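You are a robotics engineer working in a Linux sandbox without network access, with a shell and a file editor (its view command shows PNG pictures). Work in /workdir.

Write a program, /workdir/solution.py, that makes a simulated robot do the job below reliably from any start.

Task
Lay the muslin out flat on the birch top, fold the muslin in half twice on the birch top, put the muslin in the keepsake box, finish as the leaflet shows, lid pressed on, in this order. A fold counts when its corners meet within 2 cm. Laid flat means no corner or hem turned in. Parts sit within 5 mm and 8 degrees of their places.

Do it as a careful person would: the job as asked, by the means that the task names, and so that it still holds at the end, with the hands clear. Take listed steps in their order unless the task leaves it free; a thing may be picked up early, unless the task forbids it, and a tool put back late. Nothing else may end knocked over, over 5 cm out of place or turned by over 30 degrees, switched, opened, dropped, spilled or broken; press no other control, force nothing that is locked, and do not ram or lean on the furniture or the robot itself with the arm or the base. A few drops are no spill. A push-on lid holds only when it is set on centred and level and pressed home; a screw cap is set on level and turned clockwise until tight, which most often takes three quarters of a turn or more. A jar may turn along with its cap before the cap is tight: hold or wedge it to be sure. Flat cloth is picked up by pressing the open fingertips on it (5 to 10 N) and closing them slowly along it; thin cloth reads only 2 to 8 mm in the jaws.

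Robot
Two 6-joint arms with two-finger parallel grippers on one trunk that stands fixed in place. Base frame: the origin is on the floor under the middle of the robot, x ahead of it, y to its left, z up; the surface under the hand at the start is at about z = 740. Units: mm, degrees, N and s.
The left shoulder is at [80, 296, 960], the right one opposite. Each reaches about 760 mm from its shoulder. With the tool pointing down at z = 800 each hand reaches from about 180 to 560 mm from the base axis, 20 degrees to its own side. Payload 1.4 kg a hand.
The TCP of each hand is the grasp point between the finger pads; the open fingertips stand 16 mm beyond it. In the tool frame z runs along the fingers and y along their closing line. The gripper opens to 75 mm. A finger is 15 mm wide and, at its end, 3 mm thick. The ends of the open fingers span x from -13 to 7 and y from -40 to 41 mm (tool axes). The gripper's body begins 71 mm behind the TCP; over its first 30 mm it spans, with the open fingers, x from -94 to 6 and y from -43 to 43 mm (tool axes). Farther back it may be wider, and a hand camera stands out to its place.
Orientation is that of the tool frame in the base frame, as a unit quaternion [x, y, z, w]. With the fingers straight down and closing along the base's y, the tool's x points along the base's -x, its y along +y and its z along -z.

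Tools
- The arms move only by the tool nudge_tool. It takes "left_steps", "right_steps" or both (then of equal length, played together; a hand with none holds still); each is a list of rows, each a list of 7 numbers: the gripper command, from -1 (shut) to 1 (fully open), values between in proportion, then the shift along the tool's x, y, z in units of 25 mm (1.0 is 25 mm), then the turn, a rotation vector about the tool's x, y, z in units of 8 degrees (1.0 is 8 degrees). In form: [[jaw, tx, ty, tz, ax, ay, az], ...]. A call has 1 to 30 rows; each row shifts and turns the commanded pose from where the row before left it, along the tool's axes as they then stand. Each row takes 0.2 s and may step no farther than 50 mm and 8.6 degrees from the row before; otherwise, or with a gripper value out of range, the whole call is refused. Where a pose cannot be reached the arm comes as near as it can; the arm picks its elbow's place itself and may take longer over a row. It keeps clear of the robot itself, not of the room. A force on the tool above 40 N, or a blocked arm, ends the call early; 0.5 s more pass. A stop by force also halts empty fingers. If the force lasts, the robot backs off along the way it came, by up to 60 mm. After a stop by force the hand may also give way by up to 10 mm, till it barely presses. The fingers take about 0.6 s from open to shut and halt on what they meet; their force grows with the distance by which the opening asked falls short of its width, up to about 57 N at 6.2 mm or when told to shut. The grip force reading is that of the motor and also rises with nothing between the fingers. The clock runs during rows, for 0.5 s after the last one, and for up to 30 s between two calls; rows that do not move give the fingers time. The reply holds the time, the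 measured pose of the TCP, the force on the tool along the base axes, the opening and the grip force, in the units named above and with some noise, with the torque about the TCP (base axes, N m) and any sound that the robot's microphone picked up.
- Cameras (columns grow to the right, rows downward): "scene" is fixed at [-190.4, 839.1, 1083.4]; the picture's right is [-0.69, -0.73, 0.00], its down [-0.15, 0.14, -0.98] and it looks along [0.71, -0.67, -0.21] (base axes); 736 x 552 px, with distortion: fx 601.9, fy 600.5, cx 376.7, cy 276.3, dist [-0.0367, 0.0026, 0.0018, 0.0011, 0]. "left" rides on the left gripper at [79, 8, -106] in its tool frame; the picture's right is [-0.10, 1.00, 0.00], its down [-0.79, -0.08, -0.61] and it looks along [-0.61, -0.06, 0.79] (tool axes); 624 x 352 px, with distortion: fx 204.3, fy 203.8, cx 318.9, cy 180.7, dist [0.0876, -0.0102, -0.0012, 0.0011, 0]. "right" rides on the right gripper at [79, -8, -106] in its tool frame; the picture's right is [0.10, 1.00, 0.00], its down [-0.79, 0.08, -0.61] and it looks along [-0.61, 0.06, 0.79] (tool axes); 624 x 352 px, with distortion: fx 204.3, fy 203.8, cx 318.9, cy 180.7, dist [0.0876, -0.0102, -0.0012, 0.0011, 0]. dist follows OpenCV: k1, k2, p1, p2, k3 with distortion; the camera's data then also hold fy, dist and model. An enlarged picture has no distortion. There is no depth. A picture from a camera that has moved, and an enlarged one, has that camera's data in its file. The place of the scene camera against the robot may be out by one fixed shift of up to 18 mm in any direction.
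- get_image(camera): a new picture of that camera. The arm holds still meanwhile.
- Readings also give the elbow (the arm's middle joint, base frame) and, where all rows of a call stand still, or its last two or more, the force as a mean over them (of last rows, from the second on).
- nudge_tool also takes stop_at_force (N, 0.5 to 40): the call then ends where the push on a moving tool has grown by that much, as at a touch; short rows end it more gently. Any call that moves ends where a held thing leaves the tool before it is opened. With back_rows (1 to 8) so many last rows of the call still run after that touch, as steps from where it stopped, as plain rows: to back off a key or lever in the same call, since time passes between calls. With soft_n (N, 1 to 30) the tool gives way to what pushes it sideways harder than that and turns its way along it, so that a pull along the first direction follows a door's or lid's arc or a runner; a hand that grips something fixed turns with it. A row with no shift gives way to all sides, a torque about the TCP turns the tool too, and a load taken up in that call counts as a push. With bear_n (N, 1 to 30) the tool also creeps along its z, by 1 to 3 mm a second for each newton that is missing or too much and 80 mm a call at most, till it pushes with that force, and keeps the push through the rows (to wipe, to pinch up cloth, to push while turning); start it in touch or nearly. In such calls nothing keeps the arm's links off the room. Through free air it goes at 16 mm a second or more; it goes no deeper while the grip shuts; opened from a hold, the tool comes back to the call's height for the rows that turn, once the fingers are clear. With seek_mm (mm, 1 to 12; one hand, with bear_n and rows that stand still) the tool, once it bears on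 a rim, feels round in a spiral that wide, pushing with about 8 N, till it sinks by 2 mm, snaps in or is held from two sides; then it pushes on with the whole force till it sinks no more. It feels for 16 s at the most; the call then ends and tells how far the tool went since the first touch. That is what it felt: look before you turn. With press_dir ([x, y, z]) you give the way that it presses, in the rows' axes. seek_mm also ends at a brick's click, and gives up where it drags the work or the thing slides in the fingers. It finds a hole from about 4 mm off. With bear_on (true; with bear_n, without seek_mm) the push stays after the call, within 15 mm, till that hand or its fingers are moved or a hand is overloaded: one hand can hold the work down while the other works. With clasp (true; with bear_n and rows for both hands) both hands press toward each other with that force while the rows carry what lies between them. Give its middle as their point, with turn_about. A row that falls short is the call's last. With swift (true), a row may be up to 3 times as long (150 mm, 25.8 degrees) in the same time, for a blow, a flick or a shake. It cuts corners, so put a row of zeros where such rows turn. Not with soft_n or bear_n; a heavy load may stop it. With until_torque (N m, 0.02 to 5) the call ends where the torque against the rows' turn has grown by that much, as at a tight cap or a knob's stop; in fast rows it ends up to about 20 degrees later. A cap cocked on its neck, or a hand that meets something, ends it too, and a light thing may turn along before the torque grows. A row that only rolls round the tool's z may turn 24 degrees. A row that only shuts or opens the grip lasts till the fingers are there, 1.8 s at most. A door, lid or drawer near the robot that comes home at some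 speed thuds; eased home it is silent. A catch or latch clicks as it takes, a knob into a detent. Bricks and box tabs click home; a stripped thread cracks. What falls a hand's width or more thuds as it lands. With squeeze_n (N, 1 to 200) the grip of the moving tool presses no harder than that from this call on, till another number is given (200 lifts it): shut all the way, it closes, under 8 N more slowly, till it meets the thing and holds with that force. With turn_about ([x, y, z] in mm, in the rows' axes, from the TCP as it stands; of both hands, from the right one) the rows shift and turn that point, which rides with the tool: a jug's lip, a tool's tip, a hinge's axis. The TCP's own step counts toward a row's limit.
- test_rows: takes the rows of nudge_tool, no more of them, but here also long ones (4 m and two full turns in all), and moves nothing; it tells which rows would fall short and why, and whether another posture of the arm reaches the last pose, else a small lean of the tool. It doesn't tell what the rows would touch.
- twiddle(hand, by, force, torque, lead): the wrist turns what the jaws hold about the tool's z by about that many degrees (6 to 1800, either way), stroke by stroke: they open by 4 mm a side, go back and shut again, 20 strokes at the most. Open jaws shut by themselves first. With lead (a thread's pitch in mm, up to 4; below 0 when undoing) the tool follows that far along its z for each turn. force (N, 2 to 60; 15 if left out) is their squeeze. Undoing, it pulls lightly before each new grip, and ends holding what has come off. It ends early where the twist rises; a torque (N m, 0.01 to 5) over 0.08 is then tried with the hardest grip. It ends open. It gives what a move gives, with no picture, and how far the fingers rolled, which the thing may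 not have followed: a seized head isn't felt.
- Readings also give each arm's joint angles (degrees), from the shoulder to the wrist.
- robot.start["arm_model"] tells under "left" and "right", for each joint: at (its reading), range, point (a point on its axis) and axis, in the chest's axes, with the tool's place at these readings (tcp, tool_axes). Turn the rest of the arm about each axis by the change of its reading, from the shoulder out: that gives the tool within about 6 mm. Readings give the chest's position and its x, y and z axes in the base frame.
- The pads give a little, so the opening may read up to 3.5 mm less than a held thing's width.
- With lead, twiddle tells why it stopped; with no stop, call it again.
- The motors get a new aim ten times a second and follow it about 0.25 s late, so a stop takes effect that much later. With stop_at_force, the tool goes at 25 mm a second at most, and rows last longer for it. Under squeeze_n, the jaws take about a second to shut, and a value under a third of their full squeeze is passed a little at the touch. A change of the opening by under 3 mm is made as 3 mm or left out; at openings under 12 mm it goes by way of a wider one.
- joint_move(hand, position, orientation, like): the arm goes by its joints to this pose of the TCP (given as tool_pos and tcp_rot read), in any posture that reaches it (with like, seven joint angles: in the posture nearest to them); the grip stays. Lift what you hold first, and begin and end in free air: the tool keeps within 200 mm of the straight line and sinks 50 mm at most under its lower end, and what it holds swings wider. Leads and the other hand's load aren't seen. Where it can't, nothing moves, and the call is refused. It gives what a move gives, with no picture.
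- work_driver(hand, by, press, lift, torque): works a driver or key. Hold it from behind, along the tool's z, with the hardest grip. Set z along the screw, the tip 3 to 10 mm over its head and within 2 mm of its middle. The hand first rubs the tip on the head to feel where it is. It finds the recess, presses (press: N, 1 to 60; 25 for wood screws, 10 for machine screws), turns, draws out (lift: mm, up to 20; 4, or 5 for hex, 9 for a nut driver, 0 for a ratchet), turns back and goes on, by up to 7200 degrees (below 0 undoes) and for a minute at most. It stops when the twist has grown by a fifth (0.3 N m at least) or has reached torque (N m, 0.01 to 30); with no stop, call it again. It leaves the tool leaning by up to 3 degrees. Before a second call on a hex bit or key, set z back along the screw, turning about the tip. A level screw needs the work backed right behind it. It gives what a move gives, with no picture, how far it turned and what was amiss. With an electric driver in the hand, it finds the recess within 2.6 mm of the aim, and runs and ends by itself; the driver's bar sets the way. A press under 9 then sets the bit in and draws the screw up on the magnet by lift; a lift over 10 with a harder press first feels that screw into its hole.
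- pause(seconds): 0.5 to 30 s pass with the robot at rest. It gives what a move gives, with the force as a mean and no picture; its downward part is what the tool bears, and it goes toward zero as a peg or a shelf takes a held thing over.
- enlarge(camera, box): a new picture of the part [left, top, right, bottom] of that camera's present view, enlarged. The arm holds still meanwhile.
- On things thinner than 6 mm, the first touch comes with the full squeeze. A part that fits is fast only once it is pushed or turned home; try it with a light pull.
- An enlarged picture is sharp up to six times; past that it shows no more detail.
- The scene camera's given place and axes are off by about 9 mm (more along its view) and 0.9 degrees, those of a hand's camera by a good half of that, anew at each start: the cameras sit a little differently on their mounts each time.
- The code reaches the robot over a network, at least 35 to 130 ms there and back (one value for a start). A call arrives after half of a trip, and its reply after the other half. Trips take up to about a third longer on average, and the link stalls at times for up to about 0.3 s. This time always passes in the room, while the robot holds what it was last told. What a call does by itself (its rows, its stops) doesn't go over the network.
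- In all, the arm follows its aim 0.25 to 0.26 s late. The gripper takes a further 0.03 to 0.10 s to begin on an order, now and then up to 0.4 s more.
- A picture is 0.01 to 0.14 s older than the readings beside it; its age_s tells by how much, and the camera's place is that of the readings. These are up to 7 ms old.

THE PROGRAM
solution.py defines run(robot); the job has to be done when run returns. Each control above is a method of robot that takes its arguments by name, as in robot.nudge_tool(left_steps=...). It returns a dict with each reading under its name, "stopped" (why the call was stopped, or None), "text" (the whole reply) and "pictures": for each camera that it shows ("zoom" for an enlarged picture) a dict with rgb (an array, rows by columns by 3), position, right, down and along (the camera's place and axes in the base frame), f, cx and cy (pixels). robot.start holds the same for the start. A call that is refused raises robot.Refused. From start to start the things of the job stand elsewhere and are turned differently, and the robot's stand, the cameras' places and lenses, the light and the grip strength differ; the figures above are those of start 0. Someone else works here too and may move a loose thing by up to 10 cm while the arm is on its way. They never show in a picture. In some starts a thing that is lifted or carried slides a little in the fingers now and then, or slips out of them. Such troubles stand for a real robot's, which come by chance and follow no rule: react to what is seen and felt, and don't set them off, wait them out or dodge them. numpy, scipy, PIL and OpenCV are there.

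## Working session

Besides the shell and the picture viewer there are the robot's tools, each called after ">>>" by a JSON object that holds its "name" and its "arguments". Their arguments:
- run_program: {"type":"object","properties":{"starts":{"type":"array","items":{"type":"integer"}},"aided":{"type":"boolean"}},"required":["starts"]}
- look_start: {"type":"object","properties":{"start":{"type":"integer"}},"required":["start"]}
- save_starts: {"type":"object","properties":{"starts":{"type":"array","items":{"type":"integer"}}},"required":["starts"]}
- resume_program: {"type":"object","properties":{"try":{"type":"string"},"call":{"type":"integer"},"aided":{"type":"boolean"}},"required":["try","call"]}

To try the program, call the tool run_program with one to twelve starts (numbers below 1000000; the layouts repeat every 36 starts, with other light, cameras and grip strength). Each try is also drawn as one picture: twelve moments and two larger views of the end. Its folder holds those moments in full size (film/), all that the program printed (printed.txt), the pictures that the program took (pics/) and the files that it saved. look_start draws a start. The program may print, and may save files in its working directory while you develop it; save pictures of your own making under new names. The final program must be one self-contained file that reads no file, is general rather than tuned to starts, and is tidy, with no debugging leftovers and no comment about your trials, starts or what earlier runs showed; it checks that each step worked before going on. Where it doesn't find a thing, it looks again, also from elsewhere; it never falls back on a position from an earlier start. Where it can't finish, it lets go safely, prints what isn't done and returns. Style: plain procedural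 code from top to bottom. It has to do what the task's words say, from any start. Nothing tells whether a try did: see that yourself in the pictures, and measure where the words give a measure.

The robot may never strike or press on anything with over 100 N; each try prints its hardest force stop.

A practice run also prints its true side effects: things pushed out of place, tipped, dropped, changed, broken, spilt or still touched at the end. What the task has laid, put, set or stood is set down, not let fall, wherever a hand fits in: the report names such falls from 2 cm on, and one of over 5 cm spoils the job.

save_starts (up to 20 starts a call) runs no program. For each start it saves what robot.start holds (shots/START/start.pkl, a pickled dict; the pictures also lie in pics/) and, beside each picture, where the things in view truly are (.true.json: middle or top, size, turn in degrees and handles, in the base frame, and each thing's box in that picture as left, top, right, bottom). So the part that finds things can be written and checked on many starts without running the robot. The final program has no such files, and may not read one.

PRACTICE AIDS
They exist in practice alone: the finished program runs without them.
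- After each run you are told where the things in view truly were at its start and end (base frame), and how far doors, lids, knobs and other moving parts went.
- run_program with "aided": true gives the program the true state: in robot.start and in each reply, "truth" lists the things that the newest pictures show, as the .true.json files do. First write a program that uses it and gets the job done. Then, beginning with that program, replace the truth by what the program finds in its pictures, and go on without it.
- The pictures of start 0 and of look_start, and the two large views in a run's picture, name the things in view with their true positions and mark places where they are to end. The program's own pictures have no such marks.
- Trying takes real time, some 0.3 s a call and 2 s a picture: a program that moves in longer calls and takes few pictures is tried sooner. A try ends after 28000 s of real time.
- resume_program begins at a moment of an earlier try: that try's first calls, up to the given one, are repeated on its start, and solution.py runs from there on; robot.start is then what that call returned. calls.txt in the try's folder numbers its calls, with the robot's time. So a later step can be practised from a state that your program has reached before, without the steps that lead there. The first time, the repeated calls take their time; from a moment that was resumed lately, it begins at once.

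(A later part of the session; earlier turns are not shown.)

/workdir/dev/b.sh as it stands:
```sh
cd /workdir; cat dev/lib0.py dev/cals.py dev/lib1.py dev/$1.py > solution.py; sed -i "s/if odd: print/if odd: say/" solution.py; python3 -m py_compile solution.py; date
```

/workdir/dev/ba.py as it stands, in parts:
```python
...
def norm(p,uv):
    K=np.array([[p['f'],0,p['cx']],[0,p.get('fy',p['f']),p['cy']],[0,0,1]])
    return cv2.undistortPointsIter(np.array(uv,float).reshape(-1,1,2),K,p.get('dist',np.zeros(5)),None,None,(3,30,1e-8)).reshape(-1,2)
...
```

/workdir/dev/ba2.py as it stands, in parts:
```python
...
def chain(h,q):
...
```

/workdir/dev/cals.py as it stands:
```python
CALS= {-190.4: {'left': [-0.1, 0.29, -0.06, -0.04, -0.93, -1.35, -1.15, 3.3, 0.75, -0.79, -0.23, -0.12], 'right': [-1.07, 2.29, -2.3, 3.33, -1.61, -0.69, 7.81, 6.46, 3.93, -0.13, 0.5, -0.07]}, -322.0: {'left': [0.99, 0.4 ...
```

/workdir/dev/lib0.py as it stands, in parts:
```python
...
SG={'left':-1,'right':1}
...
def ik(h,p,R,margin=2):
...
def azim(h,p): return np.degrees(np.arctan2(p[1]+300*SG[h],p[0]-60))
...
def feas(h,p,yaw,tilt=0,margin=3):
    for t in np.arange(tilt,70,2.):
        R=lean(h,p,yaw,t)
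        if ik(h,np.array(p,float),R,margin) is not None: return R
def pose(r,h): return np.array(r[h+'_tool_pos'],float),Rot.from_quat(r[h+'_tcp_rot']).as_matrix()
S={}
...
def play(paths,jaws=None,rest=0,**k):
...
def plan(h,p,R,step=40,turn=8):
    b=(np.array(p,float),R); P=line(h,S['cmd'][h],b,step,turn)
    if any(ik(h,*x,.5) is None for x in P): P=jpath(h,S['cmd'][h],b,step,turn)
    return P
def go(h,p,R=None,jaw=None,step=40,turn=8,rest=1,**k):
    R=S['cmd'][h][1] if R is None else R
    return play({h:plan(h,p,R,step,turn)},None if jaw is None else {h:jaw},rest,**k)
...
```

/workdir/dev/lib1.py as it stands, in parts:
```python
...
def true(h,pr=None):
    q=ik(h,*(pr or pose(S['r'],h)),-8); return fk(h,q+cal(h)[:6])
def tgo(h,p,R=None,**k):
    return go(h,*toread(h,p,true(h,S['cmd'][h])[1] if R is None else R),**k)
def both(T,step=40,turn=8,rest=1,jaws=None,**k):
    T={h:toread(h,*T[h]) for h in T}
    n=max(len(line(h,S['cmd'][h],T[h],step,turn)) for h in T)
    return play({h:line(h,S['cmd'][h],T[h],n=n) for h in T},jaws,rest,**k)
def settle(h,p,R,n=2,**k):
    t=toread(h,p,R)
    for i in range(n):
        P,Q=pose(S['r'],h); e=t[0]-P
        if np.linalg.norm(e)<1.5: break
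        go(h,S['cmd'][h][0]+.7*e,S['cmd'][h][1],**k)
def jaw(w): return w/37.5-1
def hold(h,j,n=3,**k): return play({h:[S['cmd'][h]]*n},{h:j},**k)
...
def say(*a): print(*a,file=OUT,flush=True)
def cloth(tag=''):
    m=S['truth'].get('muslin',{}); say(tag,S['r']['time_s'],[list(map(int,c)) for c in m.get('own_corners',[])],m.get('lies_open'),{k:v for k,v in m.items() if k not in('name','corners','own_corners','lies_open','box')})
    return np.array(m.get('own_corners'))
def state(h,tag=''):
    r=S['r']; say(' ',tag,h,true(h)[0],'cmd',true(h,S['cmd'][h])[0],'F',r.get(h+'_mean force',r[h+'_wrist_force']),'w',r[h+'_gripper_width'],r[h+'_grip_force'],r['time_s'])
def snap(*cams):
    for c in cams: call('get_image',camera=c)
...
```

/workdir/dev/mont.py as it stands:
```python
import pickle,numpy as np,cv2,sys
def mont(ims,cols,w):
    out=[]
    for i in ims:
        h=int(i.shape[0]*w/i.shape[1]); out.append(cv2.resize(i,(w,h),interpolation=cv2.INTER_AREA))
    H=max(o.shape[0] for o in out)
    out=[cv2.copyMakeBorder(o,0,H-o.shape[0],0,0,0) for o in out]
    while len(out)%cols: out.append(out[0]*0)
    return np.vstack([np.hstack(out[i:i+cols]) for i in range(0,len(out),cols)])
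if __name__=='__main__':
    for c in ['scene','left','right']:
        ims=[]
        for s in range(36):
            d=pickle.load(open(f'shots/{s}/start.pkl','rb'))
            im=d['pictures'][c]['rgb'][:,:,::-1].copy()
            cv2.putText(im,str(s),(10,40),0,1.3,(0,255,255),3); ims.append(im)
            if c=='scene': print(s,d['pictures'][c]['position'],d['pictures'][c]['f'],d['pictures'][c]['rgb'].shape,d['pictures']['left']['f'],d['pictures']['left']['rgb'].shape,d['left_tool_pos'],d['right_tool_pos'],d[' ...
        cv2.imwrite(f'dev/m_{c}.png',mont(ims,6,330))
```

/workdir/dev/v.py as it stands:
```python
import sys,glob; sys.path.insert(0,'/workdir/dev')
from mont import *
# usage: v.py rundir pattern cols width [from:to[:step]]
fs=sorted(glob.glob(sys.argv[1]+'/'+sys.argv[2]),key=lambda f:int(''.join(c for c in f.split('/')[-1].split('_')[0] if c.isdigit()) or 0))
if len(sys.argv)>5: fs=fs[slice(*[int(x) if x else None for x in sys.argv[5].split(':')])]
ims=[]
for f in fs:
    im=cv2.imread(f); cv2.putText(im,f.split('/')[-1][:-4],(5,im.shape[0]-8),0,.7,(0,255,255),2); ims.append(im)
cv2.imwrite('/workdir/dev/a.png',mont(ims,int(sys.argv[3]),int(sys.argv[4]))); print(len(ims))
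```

```bash
cd /workdir; cat runs/007_start*/out.txt; python3 dev/v.py runs/007_start29 'pics/*.png' 4 480 3:
```

```text
start 0.0 [[354, 88, 747], [394, 5, 741], [508, -1, 742], [453, 124, 741]] 0.21 {'centre': [444.0, 51.0, 758.0], 'top_z': 792.0}
yaw -22.348108347909402
  above left [364.6  84.  767.5] cmd [362.3  84.9 762.9] F [0.8, -0.1, 1.3] w 30.1 0.1 9.4
  bear left [365.3  83.3 754.7] cmd [365.3  83.3 754.7] F [-0.49, 1.34, 3.84] w 30.1 0.2 11.3
  shut left [366.7  84.5 754. ] cmd [366.7  84.5 754. ] F [-0.47, 1.34, 7.79] w 1.6 57.0 13.5
lift 15.1 [[353, 92, 780], [390, 5, 741], [507, -4, 743], [451, 125, 741]] 0.22 {'centre': [437.0, 57.0, 763.0], 'top_z': 801.0}
   left [362.4  86.4 789.7] cmd [366.6  84.5 813.9] F [1.08, -0.37, -2.55] w 1.6 56.6 15.1
lift 17.3 [[418, 72, 895], [432, 11, 741], [502, -7, 743], [496, 141, 746]] 0.17 {'centre': [472.0, 46.0, 803.0], 'top_z': 918.0}
   left [428.2  68.3 904.9] cmd [430.  70. 920.] F [-8.5, 4.35, -2.12] w 1.6 57.1 17.3
lift 19.5 [[421, 72, 1009], [422, 71, 809], [500, -10, 742], [483, 137, 837]] 0.16 {'centre': [464.0, 50.0, 880.0], 'top_z': 1040.0}
   left [ 430.3   69.  1021.2] cmd [ 430.   70. 1050.] F [-1.26, -0.12, -3.02] w 1.6 56.9 19.5
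lift 21.6 [[428, 69, 1160], [421, 74, 975], [514, 15, 877], [482, 140, 1005]] 0.15 {'centre': [462.0, 56.0, 1045.0], 'top_z': 1200.0}
   left [ 432.4   69.3 1173.8] cmd [ 430.   70. 1200.] F [-1.72, 0.38, -4.02] w 1.6 57.6 21.6
look 24.0 [[428, 69, 1160], [420, 73, 976], [515, 16, 877], [480, 140, 1005]] 0.15 {'centre': [462.0, 57.0, 1045.0], 'top_z': 1200.0}
lay 26.2 [[512, 69, 1070], [517, 77, 871], [608, 15, 784], [553, 135, 909]] 0.14 {'centre': [544.0, 57.0, 948.0], 'top_z': 1108.0}
   left [ 517.1   68.5 1083.3] cmd [ 520.   70. 1100.] F [-7.3, 3.1, -4.5] w 1.6 57.0 26.2
lay 28.5 [[442, 77, 926], [467, 7, 741], [606, 26, 744], [446, 82, 743]] 0.19 {'centre': [519.0, 57.0, 809.0], 'top_z': 952.0}
   left [451.   71.3 936.6] cmd [450.  70. 950.] F [-4.3, 3.0, -0.8] w 1.6 57.4 28.5
lay 31.3 [[290, 77, 774], [455, -29, 743], [590, 24, 746], [442, 85, 741]] 0.32 {'centre': [458.0, 64.0, 759.0], 'top_z': 795.0}
   left [298.4  71.7 783.9] cmd [300.  70. 800.] F [2.1, -2.1, -0.8] w 1.6 57.2 31.3
end 34.9 [[290, 77, 741], [455, -29, 743], [590, 24, 746], [442, 85, 741]] 0.34 {'centre': [459.0, 65.0, 756.0], 'top_z': 789.0}
start 0.0 [[389, 49, 745], [432, -26, 741], [535, 10, 741], [506, 140, 741]] 0.24 {'centre': [473.0, 27.0, 759.0], 'top_z': 807.0}
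yaw -106.27967320213052
  above left [500.9 128.2 766.1] cmd [501.3 131.6 761. ] F [0.7, -1.3, 1.0] w 30.0 0.1 11.3
  bear left [503.1 128.4 753.2] cmd [503.1 128.4 753.2] F [-2.59, 0.42, 3.3] w 30.0 0.0 13.2
  shut left [506.7 127.5 752.3] cmd [506.7 127.5 752.3] F [-2.61, 0.5, 7.27] w 0.0 39.7 16.6
lift 18.3 [[388, 48, 745], [432, -26, 741], [535, 10, 741], [520, 147, 741]] 0.24 {'centre': [474.0, 27.0, 758.0], 'top_z': 805.0}
   left [495.9 133.4 772.4] cmd [506.7 127.5 812.3] F [-1.69, -0.17, -2.43] w 0.0 40.0 18.3
lift 20.6 [[388, 48, 745], [432, -26, 741], [535, 10, 741], [520, 147, 741]] 0.24 {'centre': [474.0, 27.0, 758.0], 'top_z': 805.0}
   left [426.3  79.1 886.2] cmd [430.  70. 920.] F [-0.76, 1.15, -2.94] w 0.0 40.3 20.6
lift 22.8 [[388, 48, 745], [432, -26, 741], [535, 10, 741], [520, 147, 741]] 0.24 {'centre': [474.0, 27.0, 758.0], 'top_z': 805.0}
   left [ 433.8   74.9 1015. ] cmd [ 430.   70. 1050.] F [-0.2, 0.39, -2.37] w 0.0 40.0 22.8
lift 25.1 [[388, 48, 745], [432, -26, 741], [535, 10, 741], [520, 147, 741]] 0.24 {'centre': [474.0, 27.0, 758.0], 'top_z': 805.0}
   left [ 442.6   73.9 1163.4] cmd [ 430.   70. 1200.] F [0.56, 0.59, -2.36] w 0.0 40.3 25.1
look 27.7 [[388, 48, 745], [432, -26, 741], [535, 10, 741], [520, 147, 741]] 0.24 {'centre': [474.0, 27.0, 758.0], 'top_z': 805.0}
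lay 30.0 [[388, 48, 745], [432, -26, 741], [535, 10, 741], [520, 147, 741]] 0.24 {'centre': [474.0, 27.0, 758.0], 'top_z': 805.0}
   left [ 521.4   73.8 1073.7] cmd [ 520.   70. 1100.] F [-5.9, 3.0, -3.4] w 0.0 40.1 30.0
lay 32.4 [[388, 48, 745], [432, -26, 741], [535, 10, 741], [520, 147, 741]] 0.24 {'centre': [474.0, 27.0, 758.0], 'top_z': 805.0}
   left [452.2  73.  932.7] cmd [450.  70. 950.] F [-0.8, 1.7, 0.7] w 0.0 40.6 32.4
lay 35.3 [[388, 48, 745], [432, -26, 741], [535, 10, 741], [520, 147, 741]] 0.24 {'centre': [474.0, 27.0, 758.0], 'top_z': 805.0}
   left [297.4  75.2 779.8] cmd [300.  70. 800.] F [4.0, -1.8, -0.8] w 0.0 40.5 35.3
end 40.1 [[388, 48, 745], [432, -26, 741], [535, 10, 741], [520, 147, 741]] 0.24 {'centre': [474.0, 27.0, 758.0], 'top_z': 805.0}
22
```

View /workdir/dev/a.png

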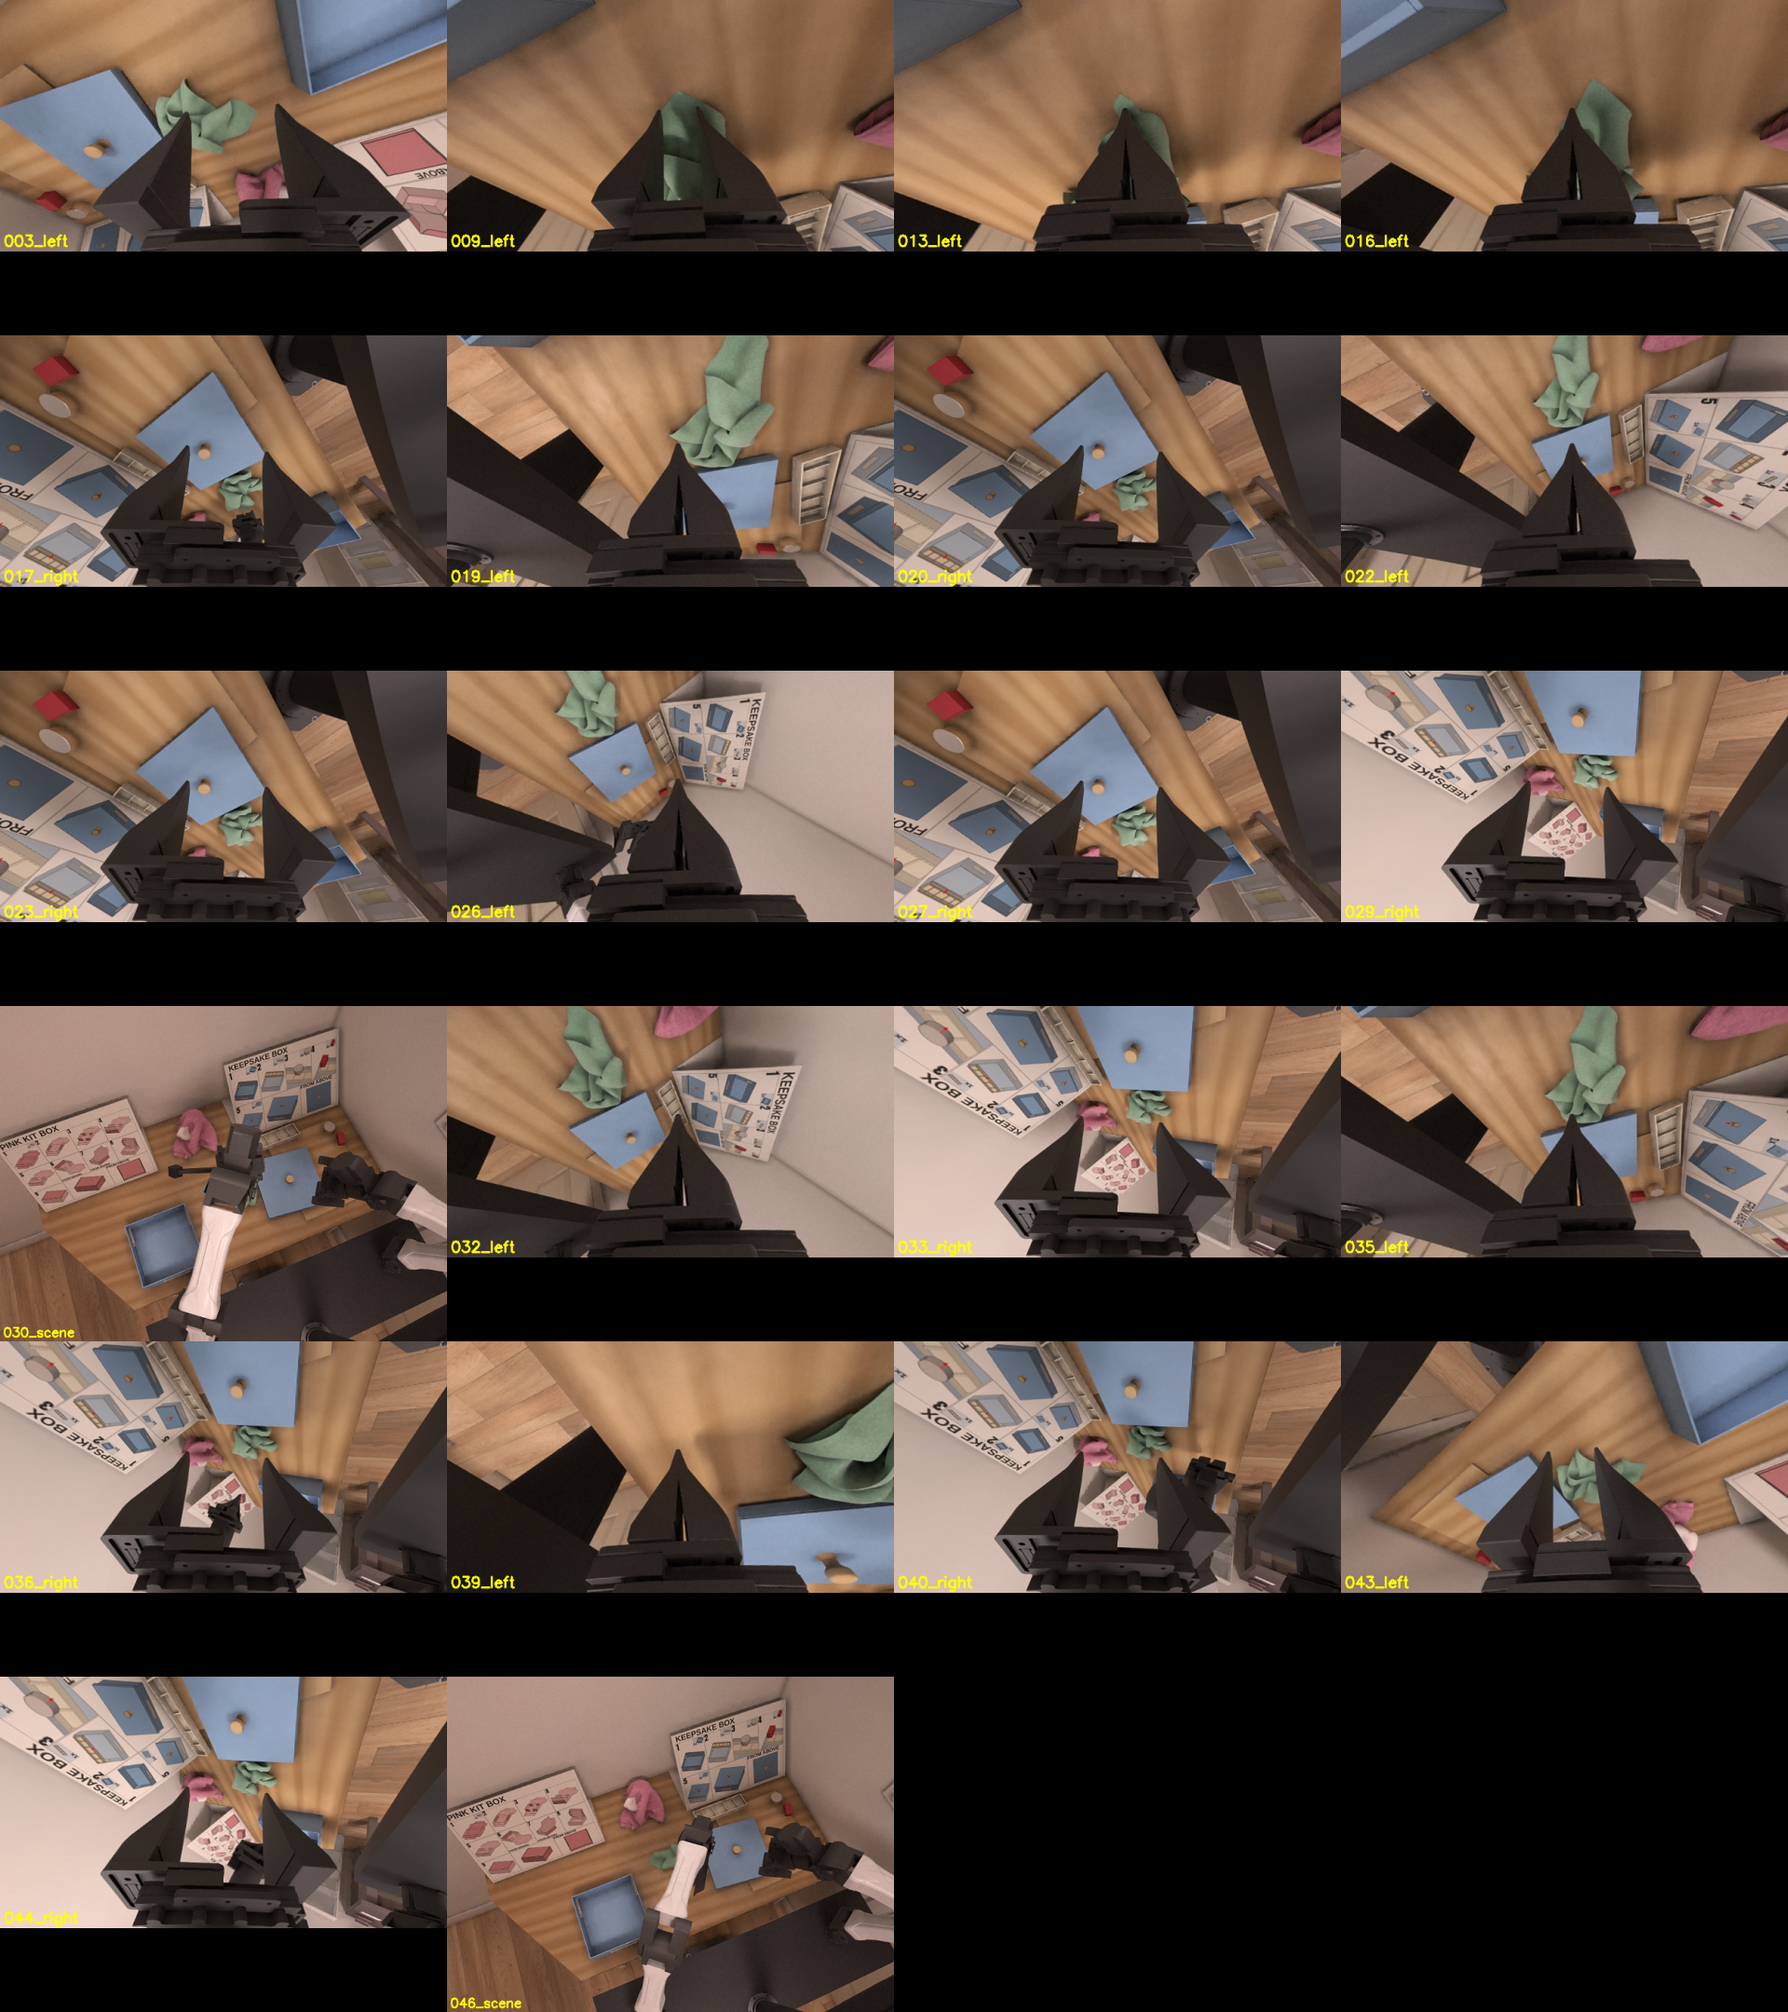

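```bash
cd /workdir; cat > /tmp/c.py <<'E'
import sys; sys.path.insert(0,'/workdir/dev')
from ba2 import *
np.set_printoptions(precision=2)
for s in [0,22,26,29]:
    L=pickle.load(open(f'runs/006_start{s}/log.pkl','rb')); d=pickle.load(open(f'shots/{s}/start.pkl','rb'))
    cmd={h:pose(d,h) for h in SG}; D={h:[] for h in SG}
    for n,k,e,t in L[:-1]:
        if n!='nudge_tool': continue
        for h in SG:
            if h+'_steps' not in k: continue
            p,R=cmd[h]
            for r in k[h+'_steps']: p=p+R@np.array(r[1:4])*25; R=R@Rot.from_rotvec(np.array(r[4:])*8,degrees=True).as_matrix()
            cmd[h]=p,R; q=ik(h,*pose(e,h),-9); dq=ik(h,p,R,-9)-q
            P,A,_,_=chain(h,q); F=np.array(e[h+'_mean force']);T=np.array(e[h+'_ft_torque']); tcp=pose(e,h)[0]
            tau=np.array([A[j]@(np.cross((tcp-P[j])/1000,F)+T) for j in range(6)])
            D[h].append(np.r_[dq,tau])
    for h in SG:
        X=np.array(D[h])[4:]; f=[np.polyfit(X[:,6+j],X[:,j],1) for j in range(6)]
        print(s,h,'slope',np.array(f)[:,0],'off',np.array(f)[:,1],'res',np.array([np.median(abs(X[:,j]-np.polyval(f[j],X[:,6+j]))) for j in range(6)]),'dq std',X[:,:6].std(0))
E
python3 /tmp/c.py;  python3 dev/v.py runs/007_start0 'pics/*left.png' 4 470 1:; cp dev/a.png dev/b.png; python3 dev/v.py runs/007_start0 'film/*.png' 4 470 4:
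```

```text
11
8Traceback (most recent call last):
  File "/tmp/c.py", line 14, in <module>
    P,A,_,_=chain(h,q); F=np.array(e[h+'_mean force']);T=np.array(e[h+'_ft_torque']); tcp=pose(e,h)[0]
                                   ~^^^^^^^^^^^^^^^^^
KeyError: 'left_mean force'
```

View /workdir/dev/b.png

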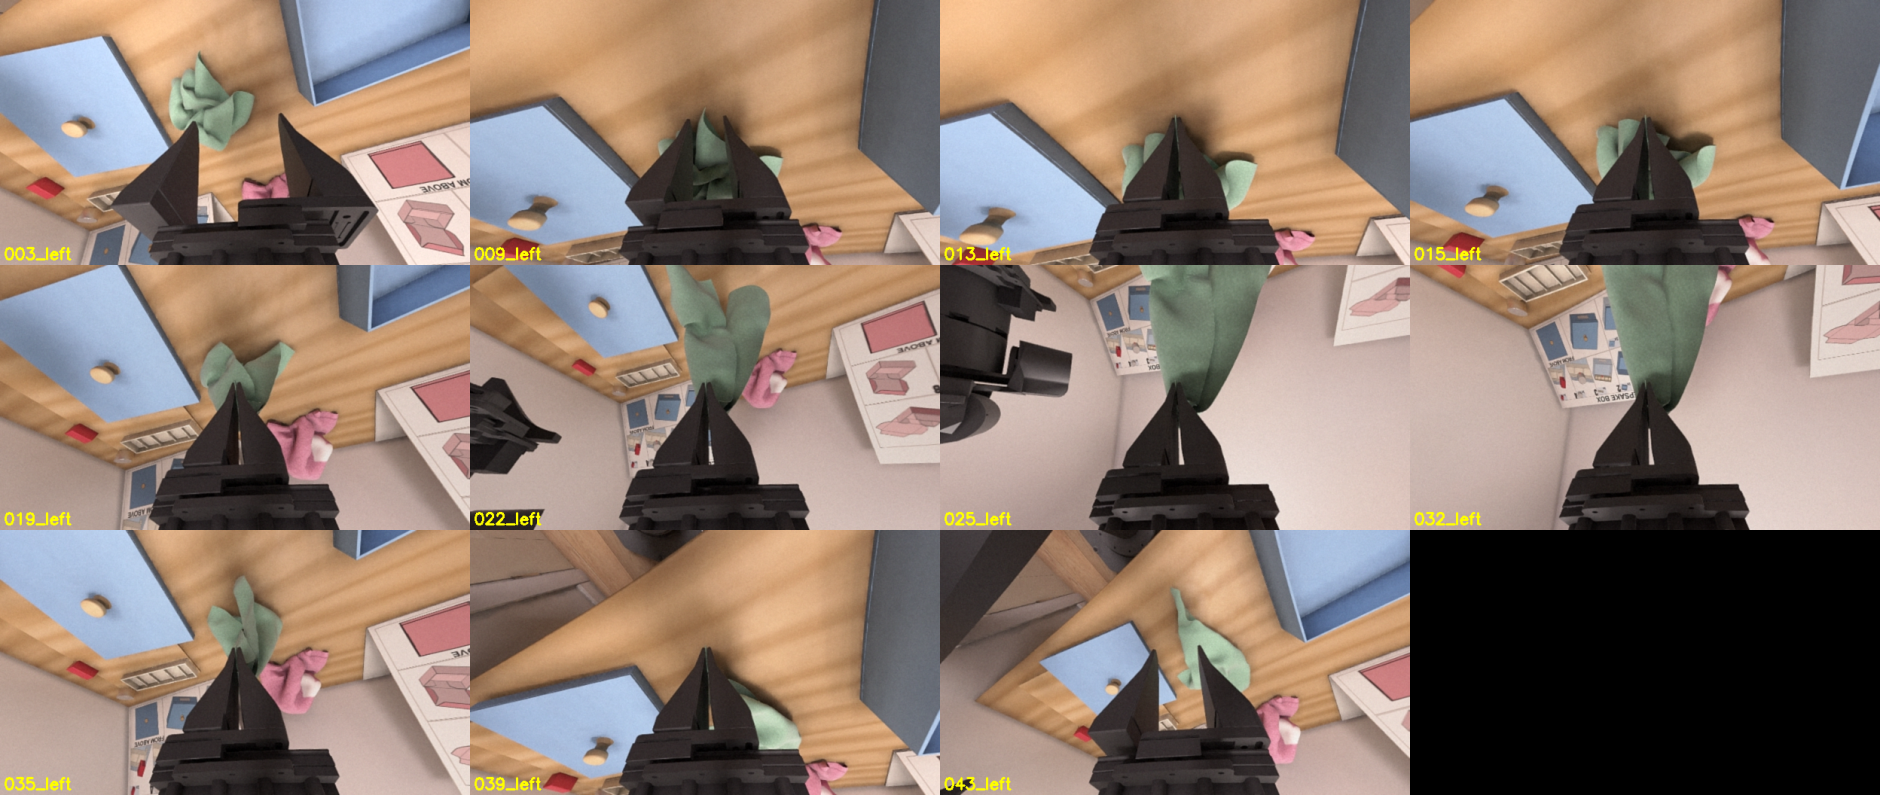

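View /workdir/dev/a.png

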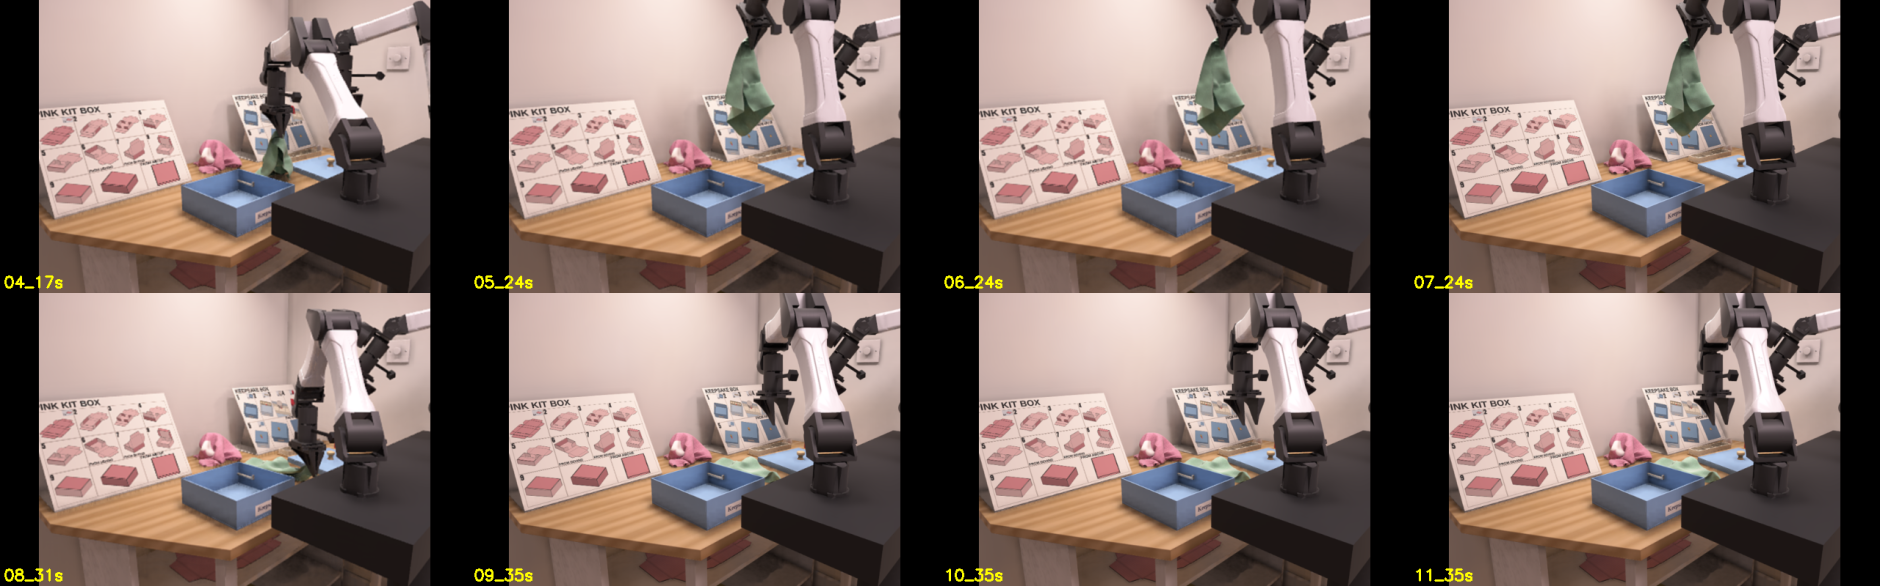

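```bash
cd /workdir; sed -i "s/e\[h+'_mean force'\]/e.get(h+'_mean force',e[h+'_wrist_force'])/" /tmp/c.py; python3 /tmp/c.py; python3 -c "
import pickle,glob
for d in sorted(glob.glob('runs/00[67]*')):
    L=pickle.load(open(d+'/log.pkl','rb')); print(d,round(sum(e[3] for e in L)),round(sum(e[3] for e in L if e[0]=='nudge_tool')),[e[2]['time_s'] for e in L if 'time_s' in e[2]][-1])
L=pickle.load(open('runs/007_start0/log.pkl','rb'))
print([(e[2]['time_s'],round(e[3],1)) for e in L if e[0]=='nudge_tool'])
for e in L:
    if 'bear_n' in e[1]: print([l for l in e[2]['text'].split('\n') if not l.startswith(('right','chest'))])
"
```

```text
0 left slope [-0.52  0.56 -0.07  0.   -0.91 -1.  ] off [-0.05 -0.35  0.04  0.11  0.08  0.04] res [0.14 0.41 0.57 0.3  0.17 0.35] dq std [0.21 0.8  0.9  0.52 0.25 0.45]
0 right slope [-0.64  0.77 -0.45  0.42 -1.53 -1.15] off [-0.05 -0.14 -0.07  0.57 -0.07  0.09] res [0.15 0.14 0.63 0.61 0.26 0.4 ] dq std [0.25 0.91 1.58 1.21 0.33 0.43]
22 left slope [-0.58  0.64 -0.13  0.08  0.09 -1.13] off [-0.06 -0.51  0.29 -0.02 -0.06  0.11] res [0.15 0.32 0.46 0.39 0.15 0.27] dq std [0.28 0.87 0.98 0.61 0.22 0.52]
22 right slope [-0.59  0.67 -0.44  0.34 -1.87 -1.38] off [ 0.03  0.21 -0.62  0.32  0.02  0.17] res [0.12 0.77 1.43 0.56 0.11 0.24] dq std [0.22 1.15 1.74 1.   0.22 0.31]
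26 left slope [-0.43  0.75 -0.15  0.14 -1.8  -1.22] off [-0.05 -0.38 -0.05  0.18 -0.05  0.16] res [0.13 0.22 0.49 0.25 0.24 0.31] dq std [0.19 0.89 0.93 0.56 0.3  0.44]
26 right slope [-0.89  0.62 -0.18 -0.11 -3.47 -1.05] off [-0.03  0.15 -0.11  0.23  0.09 -0.01] res [0.1  0.55 0.55 0.31 0.21 0.47] dq std [0.48 1.13 1.77 1.2  0.47 0.47]
29 left slope [-0.55  1.06 -0.39  0.31 -1.1  -0.76] off [ 0.01 -0.28 -0.21  0.12  0.02  0.02] res [0.13 0.37 0.78 0.46 0.22 0.33] dq std [0.25 1.12 1.39 0.82 0.28 0.43]
29 right slope [-0.51  1.32 -0.42  0.31 -4.36 -0.15] off [ 0.06 -1.15  1.4  -1.05  0.17  0.02] res [0.08 0.83 1.45 0.97 0.18 0.26] dq std [0.22 1.84 2.69 1.58 0.39 0.31]
runs/006_start0 154 108 109.2
runs/006_start22 135 94 98.8
runs/006_start26 157 111 110.2
runs/006_start29 141 102 99.6
runs/007_start0 100 81 34.9
runs/007_start29 61 45 40.1
[(2.0, 2.8), (4.2, 2.3), (5.8, 2.0), (7.4, 3.6), (8.4, 3.1), (9.4, 2.5), (11.3, 5.5), (13.5, 7.9), (15.1, 6.8), (17.3, 8.2), (19.5, 5.6), (21.6, 5.7), (24.0, 5.3), (26.2, 4.3), (28.5, 4.3), (31.3, 5.7), (32.9, 3.1), (34.9, 1.9)]
['time_s: 11.3', 'left_tool_pos: [366.4, 83.8, 756.2]', 'left_tcp_rot: [0.182, 0.983, 0.002, 0.009]', 'left_wrist_force: [-0.9, 1.6, 5.5]', 'left_mean force: [-0.49, 1.34, 3.84]', 'left_ft_torque: [-0.06, 0.03, -0.03]', 'left_gripper_width: 30.1', 'left_grip_force: 0.2', 'left_joint angles: [34.0, 45.8, 0.0, 93.7, 39.7, 90.6, 13.0]', 'left_elbow: [232.9, 182.9, 1144.2]', "left joints allow a turn about the tool's z of: [130.0, -100.0]"]
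['time_s: 13.5', 'left_tool_pos: [367.8, 85.0, 755.5]', 'left_tcp_rot: [0.183, 0.983, 0.007, 0.012]', 'left_wrist_force: [-3.5, 3.6, 8.5]', 'left_mean force: [-0.47, 1.34, 7.79]', 'left_ft_torque: [-0.06, -0.06, -0.01]', 'left_gripper_width: 1.6', 'left_grip_force: 57.0', 'left_joint angles: [34.0, 45.8, 0.0, 93.6, 39.5, 91.2, 12.9]', 'left_elbow: [234.0, 183.1, 1144.0]', "left joints allow a turn about the tool's z of: [130.0, -100.0]"]
```

```bash
cd /workdir
cat >> dev/lib1.py <<'E'
def fit_yaw(h,p,yaw,tilt=0,sym=180):
    a=azim(h,p); return (yaw-a+sym/2)%sym-sym/2+a
def pinch(h,xy,yaw,w=45,tilt=0,deep=14,z0=740,n=9,pic=True):
    p=np.r_[xy[:2],z0+16.]; R=feas(h,p,yaw,tilt,5)
    up=p+[0,0,80]; tgo(h,up,feas(h,up,yaw,tilt),jaw=jaw(w),rest=0)
    tgo(h,p+[0,0,14],R,step=25,rest=2); settle(h,p+[0,0,14],R,1); state(h,'above')
    c=S['cmd'][h]; z=true(h,c)[0][2]
    go(h,c[0]+[0,0,p[2]-deep-z],step=10,rest=1); state(h,'down')
    if pic: snap(h)
    play({h:[S['cmd'][h]]*(n+1)},{h:np.linspace(jaw(w),-1,n+1)[1:]}); state(h,'shut')
    if pic: snap(h)
    ok=S['r'][h+'_gripper_width']>.5
    return ok
def shift(h,d,**k): return go(h,S['cmd'][h][0]+d,**k)
def park(h,**k):
    p=(300,-330*SG[h],960); tgo(h,p,feas(h,p,0),**k)
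def camview(h,C,target):
    best=None; C=np.array(C,float); d=(target-C)/np.linalg.norm(target-C)
    m=np.array([79,-8*SG[h],-106.]); v=np.array([-.35,.035*SG[h],.93]); v/=np.linalg.norm(v)
    B=Rot.align_vectors([d],[v])[0].as_matrix()
    for a in range(0,360,10):
        R=Rot.from_rotvec(d*a,degrees=True).as_matrix()@B; p=C-R@m; q=ik(h,p,R,6)
        if q is not None:
            c=abs(q[5])+abs(q[4]-90)
            if best is None or c<best[0]: best=c,p,R
    return best[1:]
def overview(ctr):
    ctr=np.array(ctr,float)
    T={h:camview(h,ctr+[-90,-170*SG[h],330],ctr) for h in SG}
    play({h:plan(h,*T[h]) for h in SG},{h:1 for h in SG},3); snap('left','right')
E
cat > dev/e3.py <<'E'
def corner(h,k,w=45):
    for t in range(3):
        c=cloth('pre'); m=np.array(S['truth']['muslin']['centre'])
        d=m[:2]-c[k,:2]; d/=np.linalg.norm(d)
        yaw=fit_yaw(h,c[k],np.degrees(np.arctan2(d[1],d[0])))
        say('yaw',yaw)
        if pinch(h,c[k,:2]+(14+5*t)*d,yaw+(0 if t<2 else 90),w): return yaw
        hold(h,jaw(40)); shift(h,[0,0,60]); snap(h)
def main(robot):
    overview((470,40,740)); park('right')
    yl=corner('left',3)
    shift('left',[0,0,40]); p=(470,140,800); tgo('left',p,feas('left',p,-40,15)); snap('right'); 
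    yr=corner('right',0)
    shift('right',[0,0,40])
    def two(x,z,half,y=60,tilt=0,**k):
        T={h:np.array([x,y-half*SG[h],z]) for h in SG}
        both({h:(T[h],feas(h,T[h],45*SG[h],tilt)) for h in SG},**k); snap('scene'); cloth(f'two {x} {z} {half}'); state('left'); state('right')
    two(420,850,85); two(420,1010,95,rest=2); snap('left','right'); two(420,1010,103,rest=2); two(420,1010,110,rest=2); snap('left','right')
    two(560,1000,103); two(480,880,103,step=25); two(400,800,103,step=25); two(340,762,103,step=20)
    play({h:[S['cmd'][h]]*3 for h in SG},{h:jaw(30) for h in SG}); two(330,830,110)
    overview((450,60,740)); cloth('end')
E
bash dev/b.sh e3
```

```text
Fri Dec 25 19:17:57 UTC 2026
```

>>> {"name": "run_program", "arguments": {"starts": [0,22,29], "aided": true}}

```text
start 0: the program ran to its end; ended at 73 s after 71 calls; force stops 0; side effects: none; picture: runs/008_start0/film.png
truly, at the start (base frame, mm): muslin middle [444.0, 51.0, 758.0], its own corners [[354.0, 88.0, 747.0], [394.0, 5.0, 741.0], [508.0, -1.0, 742.0], [453.0, 124.0, 741.0]], 21% lying open; birch top top [536.0, -5.0, 740.0], turned -90.0 degrees; keepsake box inside top [375.0, 315.0, 744.0], turned -90.0 degrees; little tray middle [563.0, -230.0, 756.0], turned -98.0 degrees; tooth tin middle [582.0, -390.0, 757.0], turned 61.0 degrees; toy brick middle [463.0, -378.0, 758.0], turned -91.0 degrees; keepsake lid middle [376.0, -148.0, 769.0], turned -102.0 degrees; room light switch middle [300.0, -483.0, 1150.0], slid to -0.0 (shut 0.0, open 4.0); keepsake box middle [375.0, 315.0, 775.0], turned -90.0 degrees; lid board middle [434.0, -245.0, 743.0], turned -98.0 degrees
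truly, at the end (base frame, mm): muslin middle [485.0, 140.0, 757.0], its own corners [[581.0, 174.0, 741.0], [587.0, 78.0, 741.0], [541.0, 210.0, 743.0], [389.0, 199.0, 741.0]], 30% lying open; birch top top [536.0, -5.0, 740.0], turned -90.0 degrees; little tray middle [563.0, -230.0, 756.0], turned -98.0 degrees; tooth tin middle [582.0, -390.0, 757.0], turned 61.0 degrees; keepsake lid middle [376.0, -149.0, 769.0], turned -102.0 degrees; keepsake box middle [375.0, 315.0, 775.0], turned -90.0 degrees; lid board middle [434.0, -245.0, 743.0], turned -98.0 degrees; pink baby t-shirt middle [741.0, 88.0, 770.0], its own corners (two of the hem, then the upper outer ends) [[681.0, 52.0, 742.0], [722.0, 73.0, 741.0], [817.0, 38.0, 744.0], [698.0, 179.0, 741.0]], the middle of its top edge [816.0, 132.0, 749.0], 24% lying open; leaflet middle [749.0, -275.0, 873.0], turned -90.0 degrees
truly, parts that move: room light switch slides from 0 (shut) to 4 (open) mm: -0 at the start, -0 to -0 on the way, -0 at the end; pink kit box left side turns from 90 (shut) to 0 (open) degrees: -0 at the start, -0 to -0 on the way, -0 at the end; pink kit box left back ear turns from 90 (shut) to 0 (open) degrees: 0 at the start, 0 to 0 on the way, 0 at the end; pink kit box left front ear turns from 90 (shut) to 0 (open) degrees: -0 at the start, -0 to -0 on the way, -0 at the end; pink kit box left lid wing turns from 90 (shut) to 0 (open) degrees: 0 at the start, 0 to 0 on the way, 0 at the end; pink kit box back wall turns from 90 (shut) to 0 (open) degrees: -0 at the start, -0 to -0 on the way, -0 at the end; pink kit box front wall turns from 90 (shut) to 0 (open) degrees: -0 at the start, -0 to -0 on the way, -0 at the end; pink kit box lid turns from 90 (shut) to 0 (open) degrees: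 -0 at the start, -0 to -0 on the way, -0 at the end

start 22: the program crashed; ended at 45 s after 32 calls; force stops 0; side effects: muslin is still touched; picture: runs/008_start22/film.png
truly, at the start (base frame, mm): muslin middle [480.0, 44.0, 760.0], its own corners [[392.0, 55.0, 746.0], [423.0, 11.0, 741.0], [543.0, -6.0, 742.0], [512.0, 146.0, 741.0]], 23% lying open; birch top top [536.0, -5.0, 740.0], turned -90.0 degrees; keepsake box inside top [375.0, 315.0, 744.0], turned -90.0 degrees; little tray middle [582.0, -243.0, 756.0], turned -89.0 degrees; tooth tin middle [545.0, -422.0, 756.0], turned -76.0 degrees; toy brick middle [389.0, -373.0, 758.0], turned -166.0 degrees; keepsake lid middle [369.0, -190.0, 768.0], turned -80.0 degrees; lid board middle [456.0, -277.0, 743.0], turned -89.0 degrees; keepsake box middle [375.0, 315.0, 775.0], turned -90.0 degrees
truly, at the end (base frame, mm): muslin middle [483.0, 58.0, 767.0], its own corners [[389.0, 47.0, 748.0], [423.0, 4.0, 741.0], [590.0, 39.0, 743.0], [444.0, 143.0, 770.0]], 24% lying open; keepsake box inside top [375.0, 315.0, 744.0], turned -90.0 degrees; little tray middle [582.0, -243.0, 756.0], turned -89.0 degrees; toy brick middle [389.0, -373.0, 758.0], turned -166.0 degrees; keepsake lid middle [369.0, -190.0, 768.0], turned -80.0 degrees; keepsake box middle [375.0, 315.0, 775.0], turned -90.0 degrees; pink baby t-shirt middle [741.0, 88.0, 770.0], its own corners (two of the hem, then the upper outer ends) [[681.0, 52.0, 742.0], [722.0, 73.0, 741.0], [817.0, 38.0, 744.0], [698.0, 179.0, 741.0]], the middle of its top edge [816.0, 132.0, 749.0], 24% lying open; lid board middle [456.0, -277.0, 743.0], turned -89.0 degrees; leaflet middle [749.0, 470.0, 873.0],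 turned -90.0 degrees; leaflet middle [736.0, -267.0, 873.0], turned -90.0 degrees
Traceback (most recent call last):
  File "solution.py", line 97, in run
    try: main(robot)
         ~~~~^^^^^^^
  File "solution.py", line 176, in main
    yr=corner('right',0)
  File "solution.py", line 171, in corner
    hold(h,jaw(40)); shift(h,[0,0,60]); snap(h)
                     ~~~~~^^^^^^^^^^^^
  File "solution.py", line 147, in shift
    def shift(h,d,**k): return go(h,S['cmd'][h][0]+d,**k)
                               ~~^^^^^^^^^^^^^^^^^^^^^^^^
  File "solution.py", line 93, in go
    return play({h:plan(h,p,R,step,turn)},None if jaw is None else {h:jaw},rest,**k)
                   ~~~~^^^^^^^^^^^^^^^^^
  File "solution.py", line 89, in plan
    if any(ik(h,*x,.5) is None for x in P): P=jpath(h,S['cmd'][h],b,step,turn)
                                              ~~~~~^^^^^^^^^^^^^^^^^^^^^^^^^^^
  File "solution.py", line 66, in jpath
    P=[a]+[fk(h,q0+(q1-q0)*i/n) for i in range(1,n)]+[b]
                    ~~^~~
TypeError: unsupported operand type(s) for -: 'NoneType' and 'float'

start 29: the program crashed; ended at 41 s after 32 calls; force stops 0; side effects: muslin is still touched; picture: runs/008_start29/film.png
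truly, at the start (base frame, mm): muslin middle [473.0, 27.0, 759.0], its own corners [[389.0, 49.0, 745.0], [432.0, -26.0, 741.0], [535.0, 10.0, 741.0], [506.0, 140.0, 741.0]], 24% lying open; birch top top [536.0, -5.0, 740.0], turned -90.0 degrees; keepsake box inside top [375.0, 315.0, 744.0], turned -90.0 degrees; little tray middle [608.0, -179.0, 755.0], turned -89.0 degrees; tooth tin middle [568.0, -394.0, 758.0], turned -88.0 degrees; toy brick middle [510.0, -414.0, 758.0], turned 73.0 degrees; keepsake lid middle [430.0, -158.0, 769.0], turned 174.0 degrees; keepsake box middle [375.0, 315.0, 775.0], turned -90.0 degrees; lid board middle [443.0, -288.0, 743.0], turned -88.0 degrees
truly, at the end (base frame, mm): muslin middle [469.0, 34.0, 761.0], its own corners [[382.0, 38.0, 746.0], [432.0, -27.0, 741.0], [542.0, 12.0, 741.0], [457.0, 145.0, 791.0]], 23% lying open; birch top top [536.0, -5.0, 740.0], turned -90.0 degrees; keepsake box inside top [375.0, 315.0, 744.0], turned -90.0 degrees; little tray middle [608.0, -179.0, 755.0], turned -89.0 degrees; tooth tin middle [568.0, -394.0, 758.0], turned -88.0 degrees; toy brick middle [510.0, -414.0, 758.0], turned 73.0 degrees; keepsake lid middle [430.0, -158.0, 769.0], turned 174.0 degrees; keepsake box middle [375.0, 315.0, 775.0], turned -90.0 degrees; pink baby t-shirt middle [741.0, 88.0, 770.0], its own corners (two of the hem, then the upper outer ends) [[681.0, 52.0, 742.0], [722.0, 73.0, 741.0], [817.0, 38.0, 744.0], [698.0, 179.0, 741.0]], the middle of its top edge [816.0, 132.0, 749.0], 24% lying open; lid board middle [443.0, -288.0, 743.0], turned -88.0 degrees; leaflet middle [749.0, 470.0, 873.0], turned -90.0 degrees
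Traceback (most recent call last):
  File "solution.py", line 97, in run
    try: main(robot)
         ~~~~^^^^^^^
  File "solution.py", line 176, in main
    yr=corner('right',0)
  File "solution.py", line 171, in corner
    hold(h,jaw(40)); shift(h,[0,0,60]); snap(h)
                     ~~~~~^^^^^^^^^^^^
  File "solution.py", line 147, in shift
    def shift(h,d,**k): return go(h,S['cmd'][h][0]+d,**k)
                               ~~^^^^^^^^^^^^^^^^^^^^^^^^
  File "solution.py", line 93, in go
    return play({h:plan(h,p,R,step,turn)},None if jaw is None else {h:jaw},rest,**k)
                   ~~~~^^^^^^^^^^^^^^^^^
  File "solution.py", line 89, in plan
    if any(ik(h,*x,.5) is None for x in P): P=jpath(h,S['cmd'][h],b,step,turn)
                                              ~~~~~^^^^^^^^^^^^^^^^^^^^^^^^^^^
  File "solution.py", line 66, in jpath
    P=[a]+[fk(h,q0+(q1-q0)*i/n) for i in range(1,n)]+[b]
                    ~~^~~
TypeError: unsupported operand type(s) for -: 'NoneType' and 'float'
```

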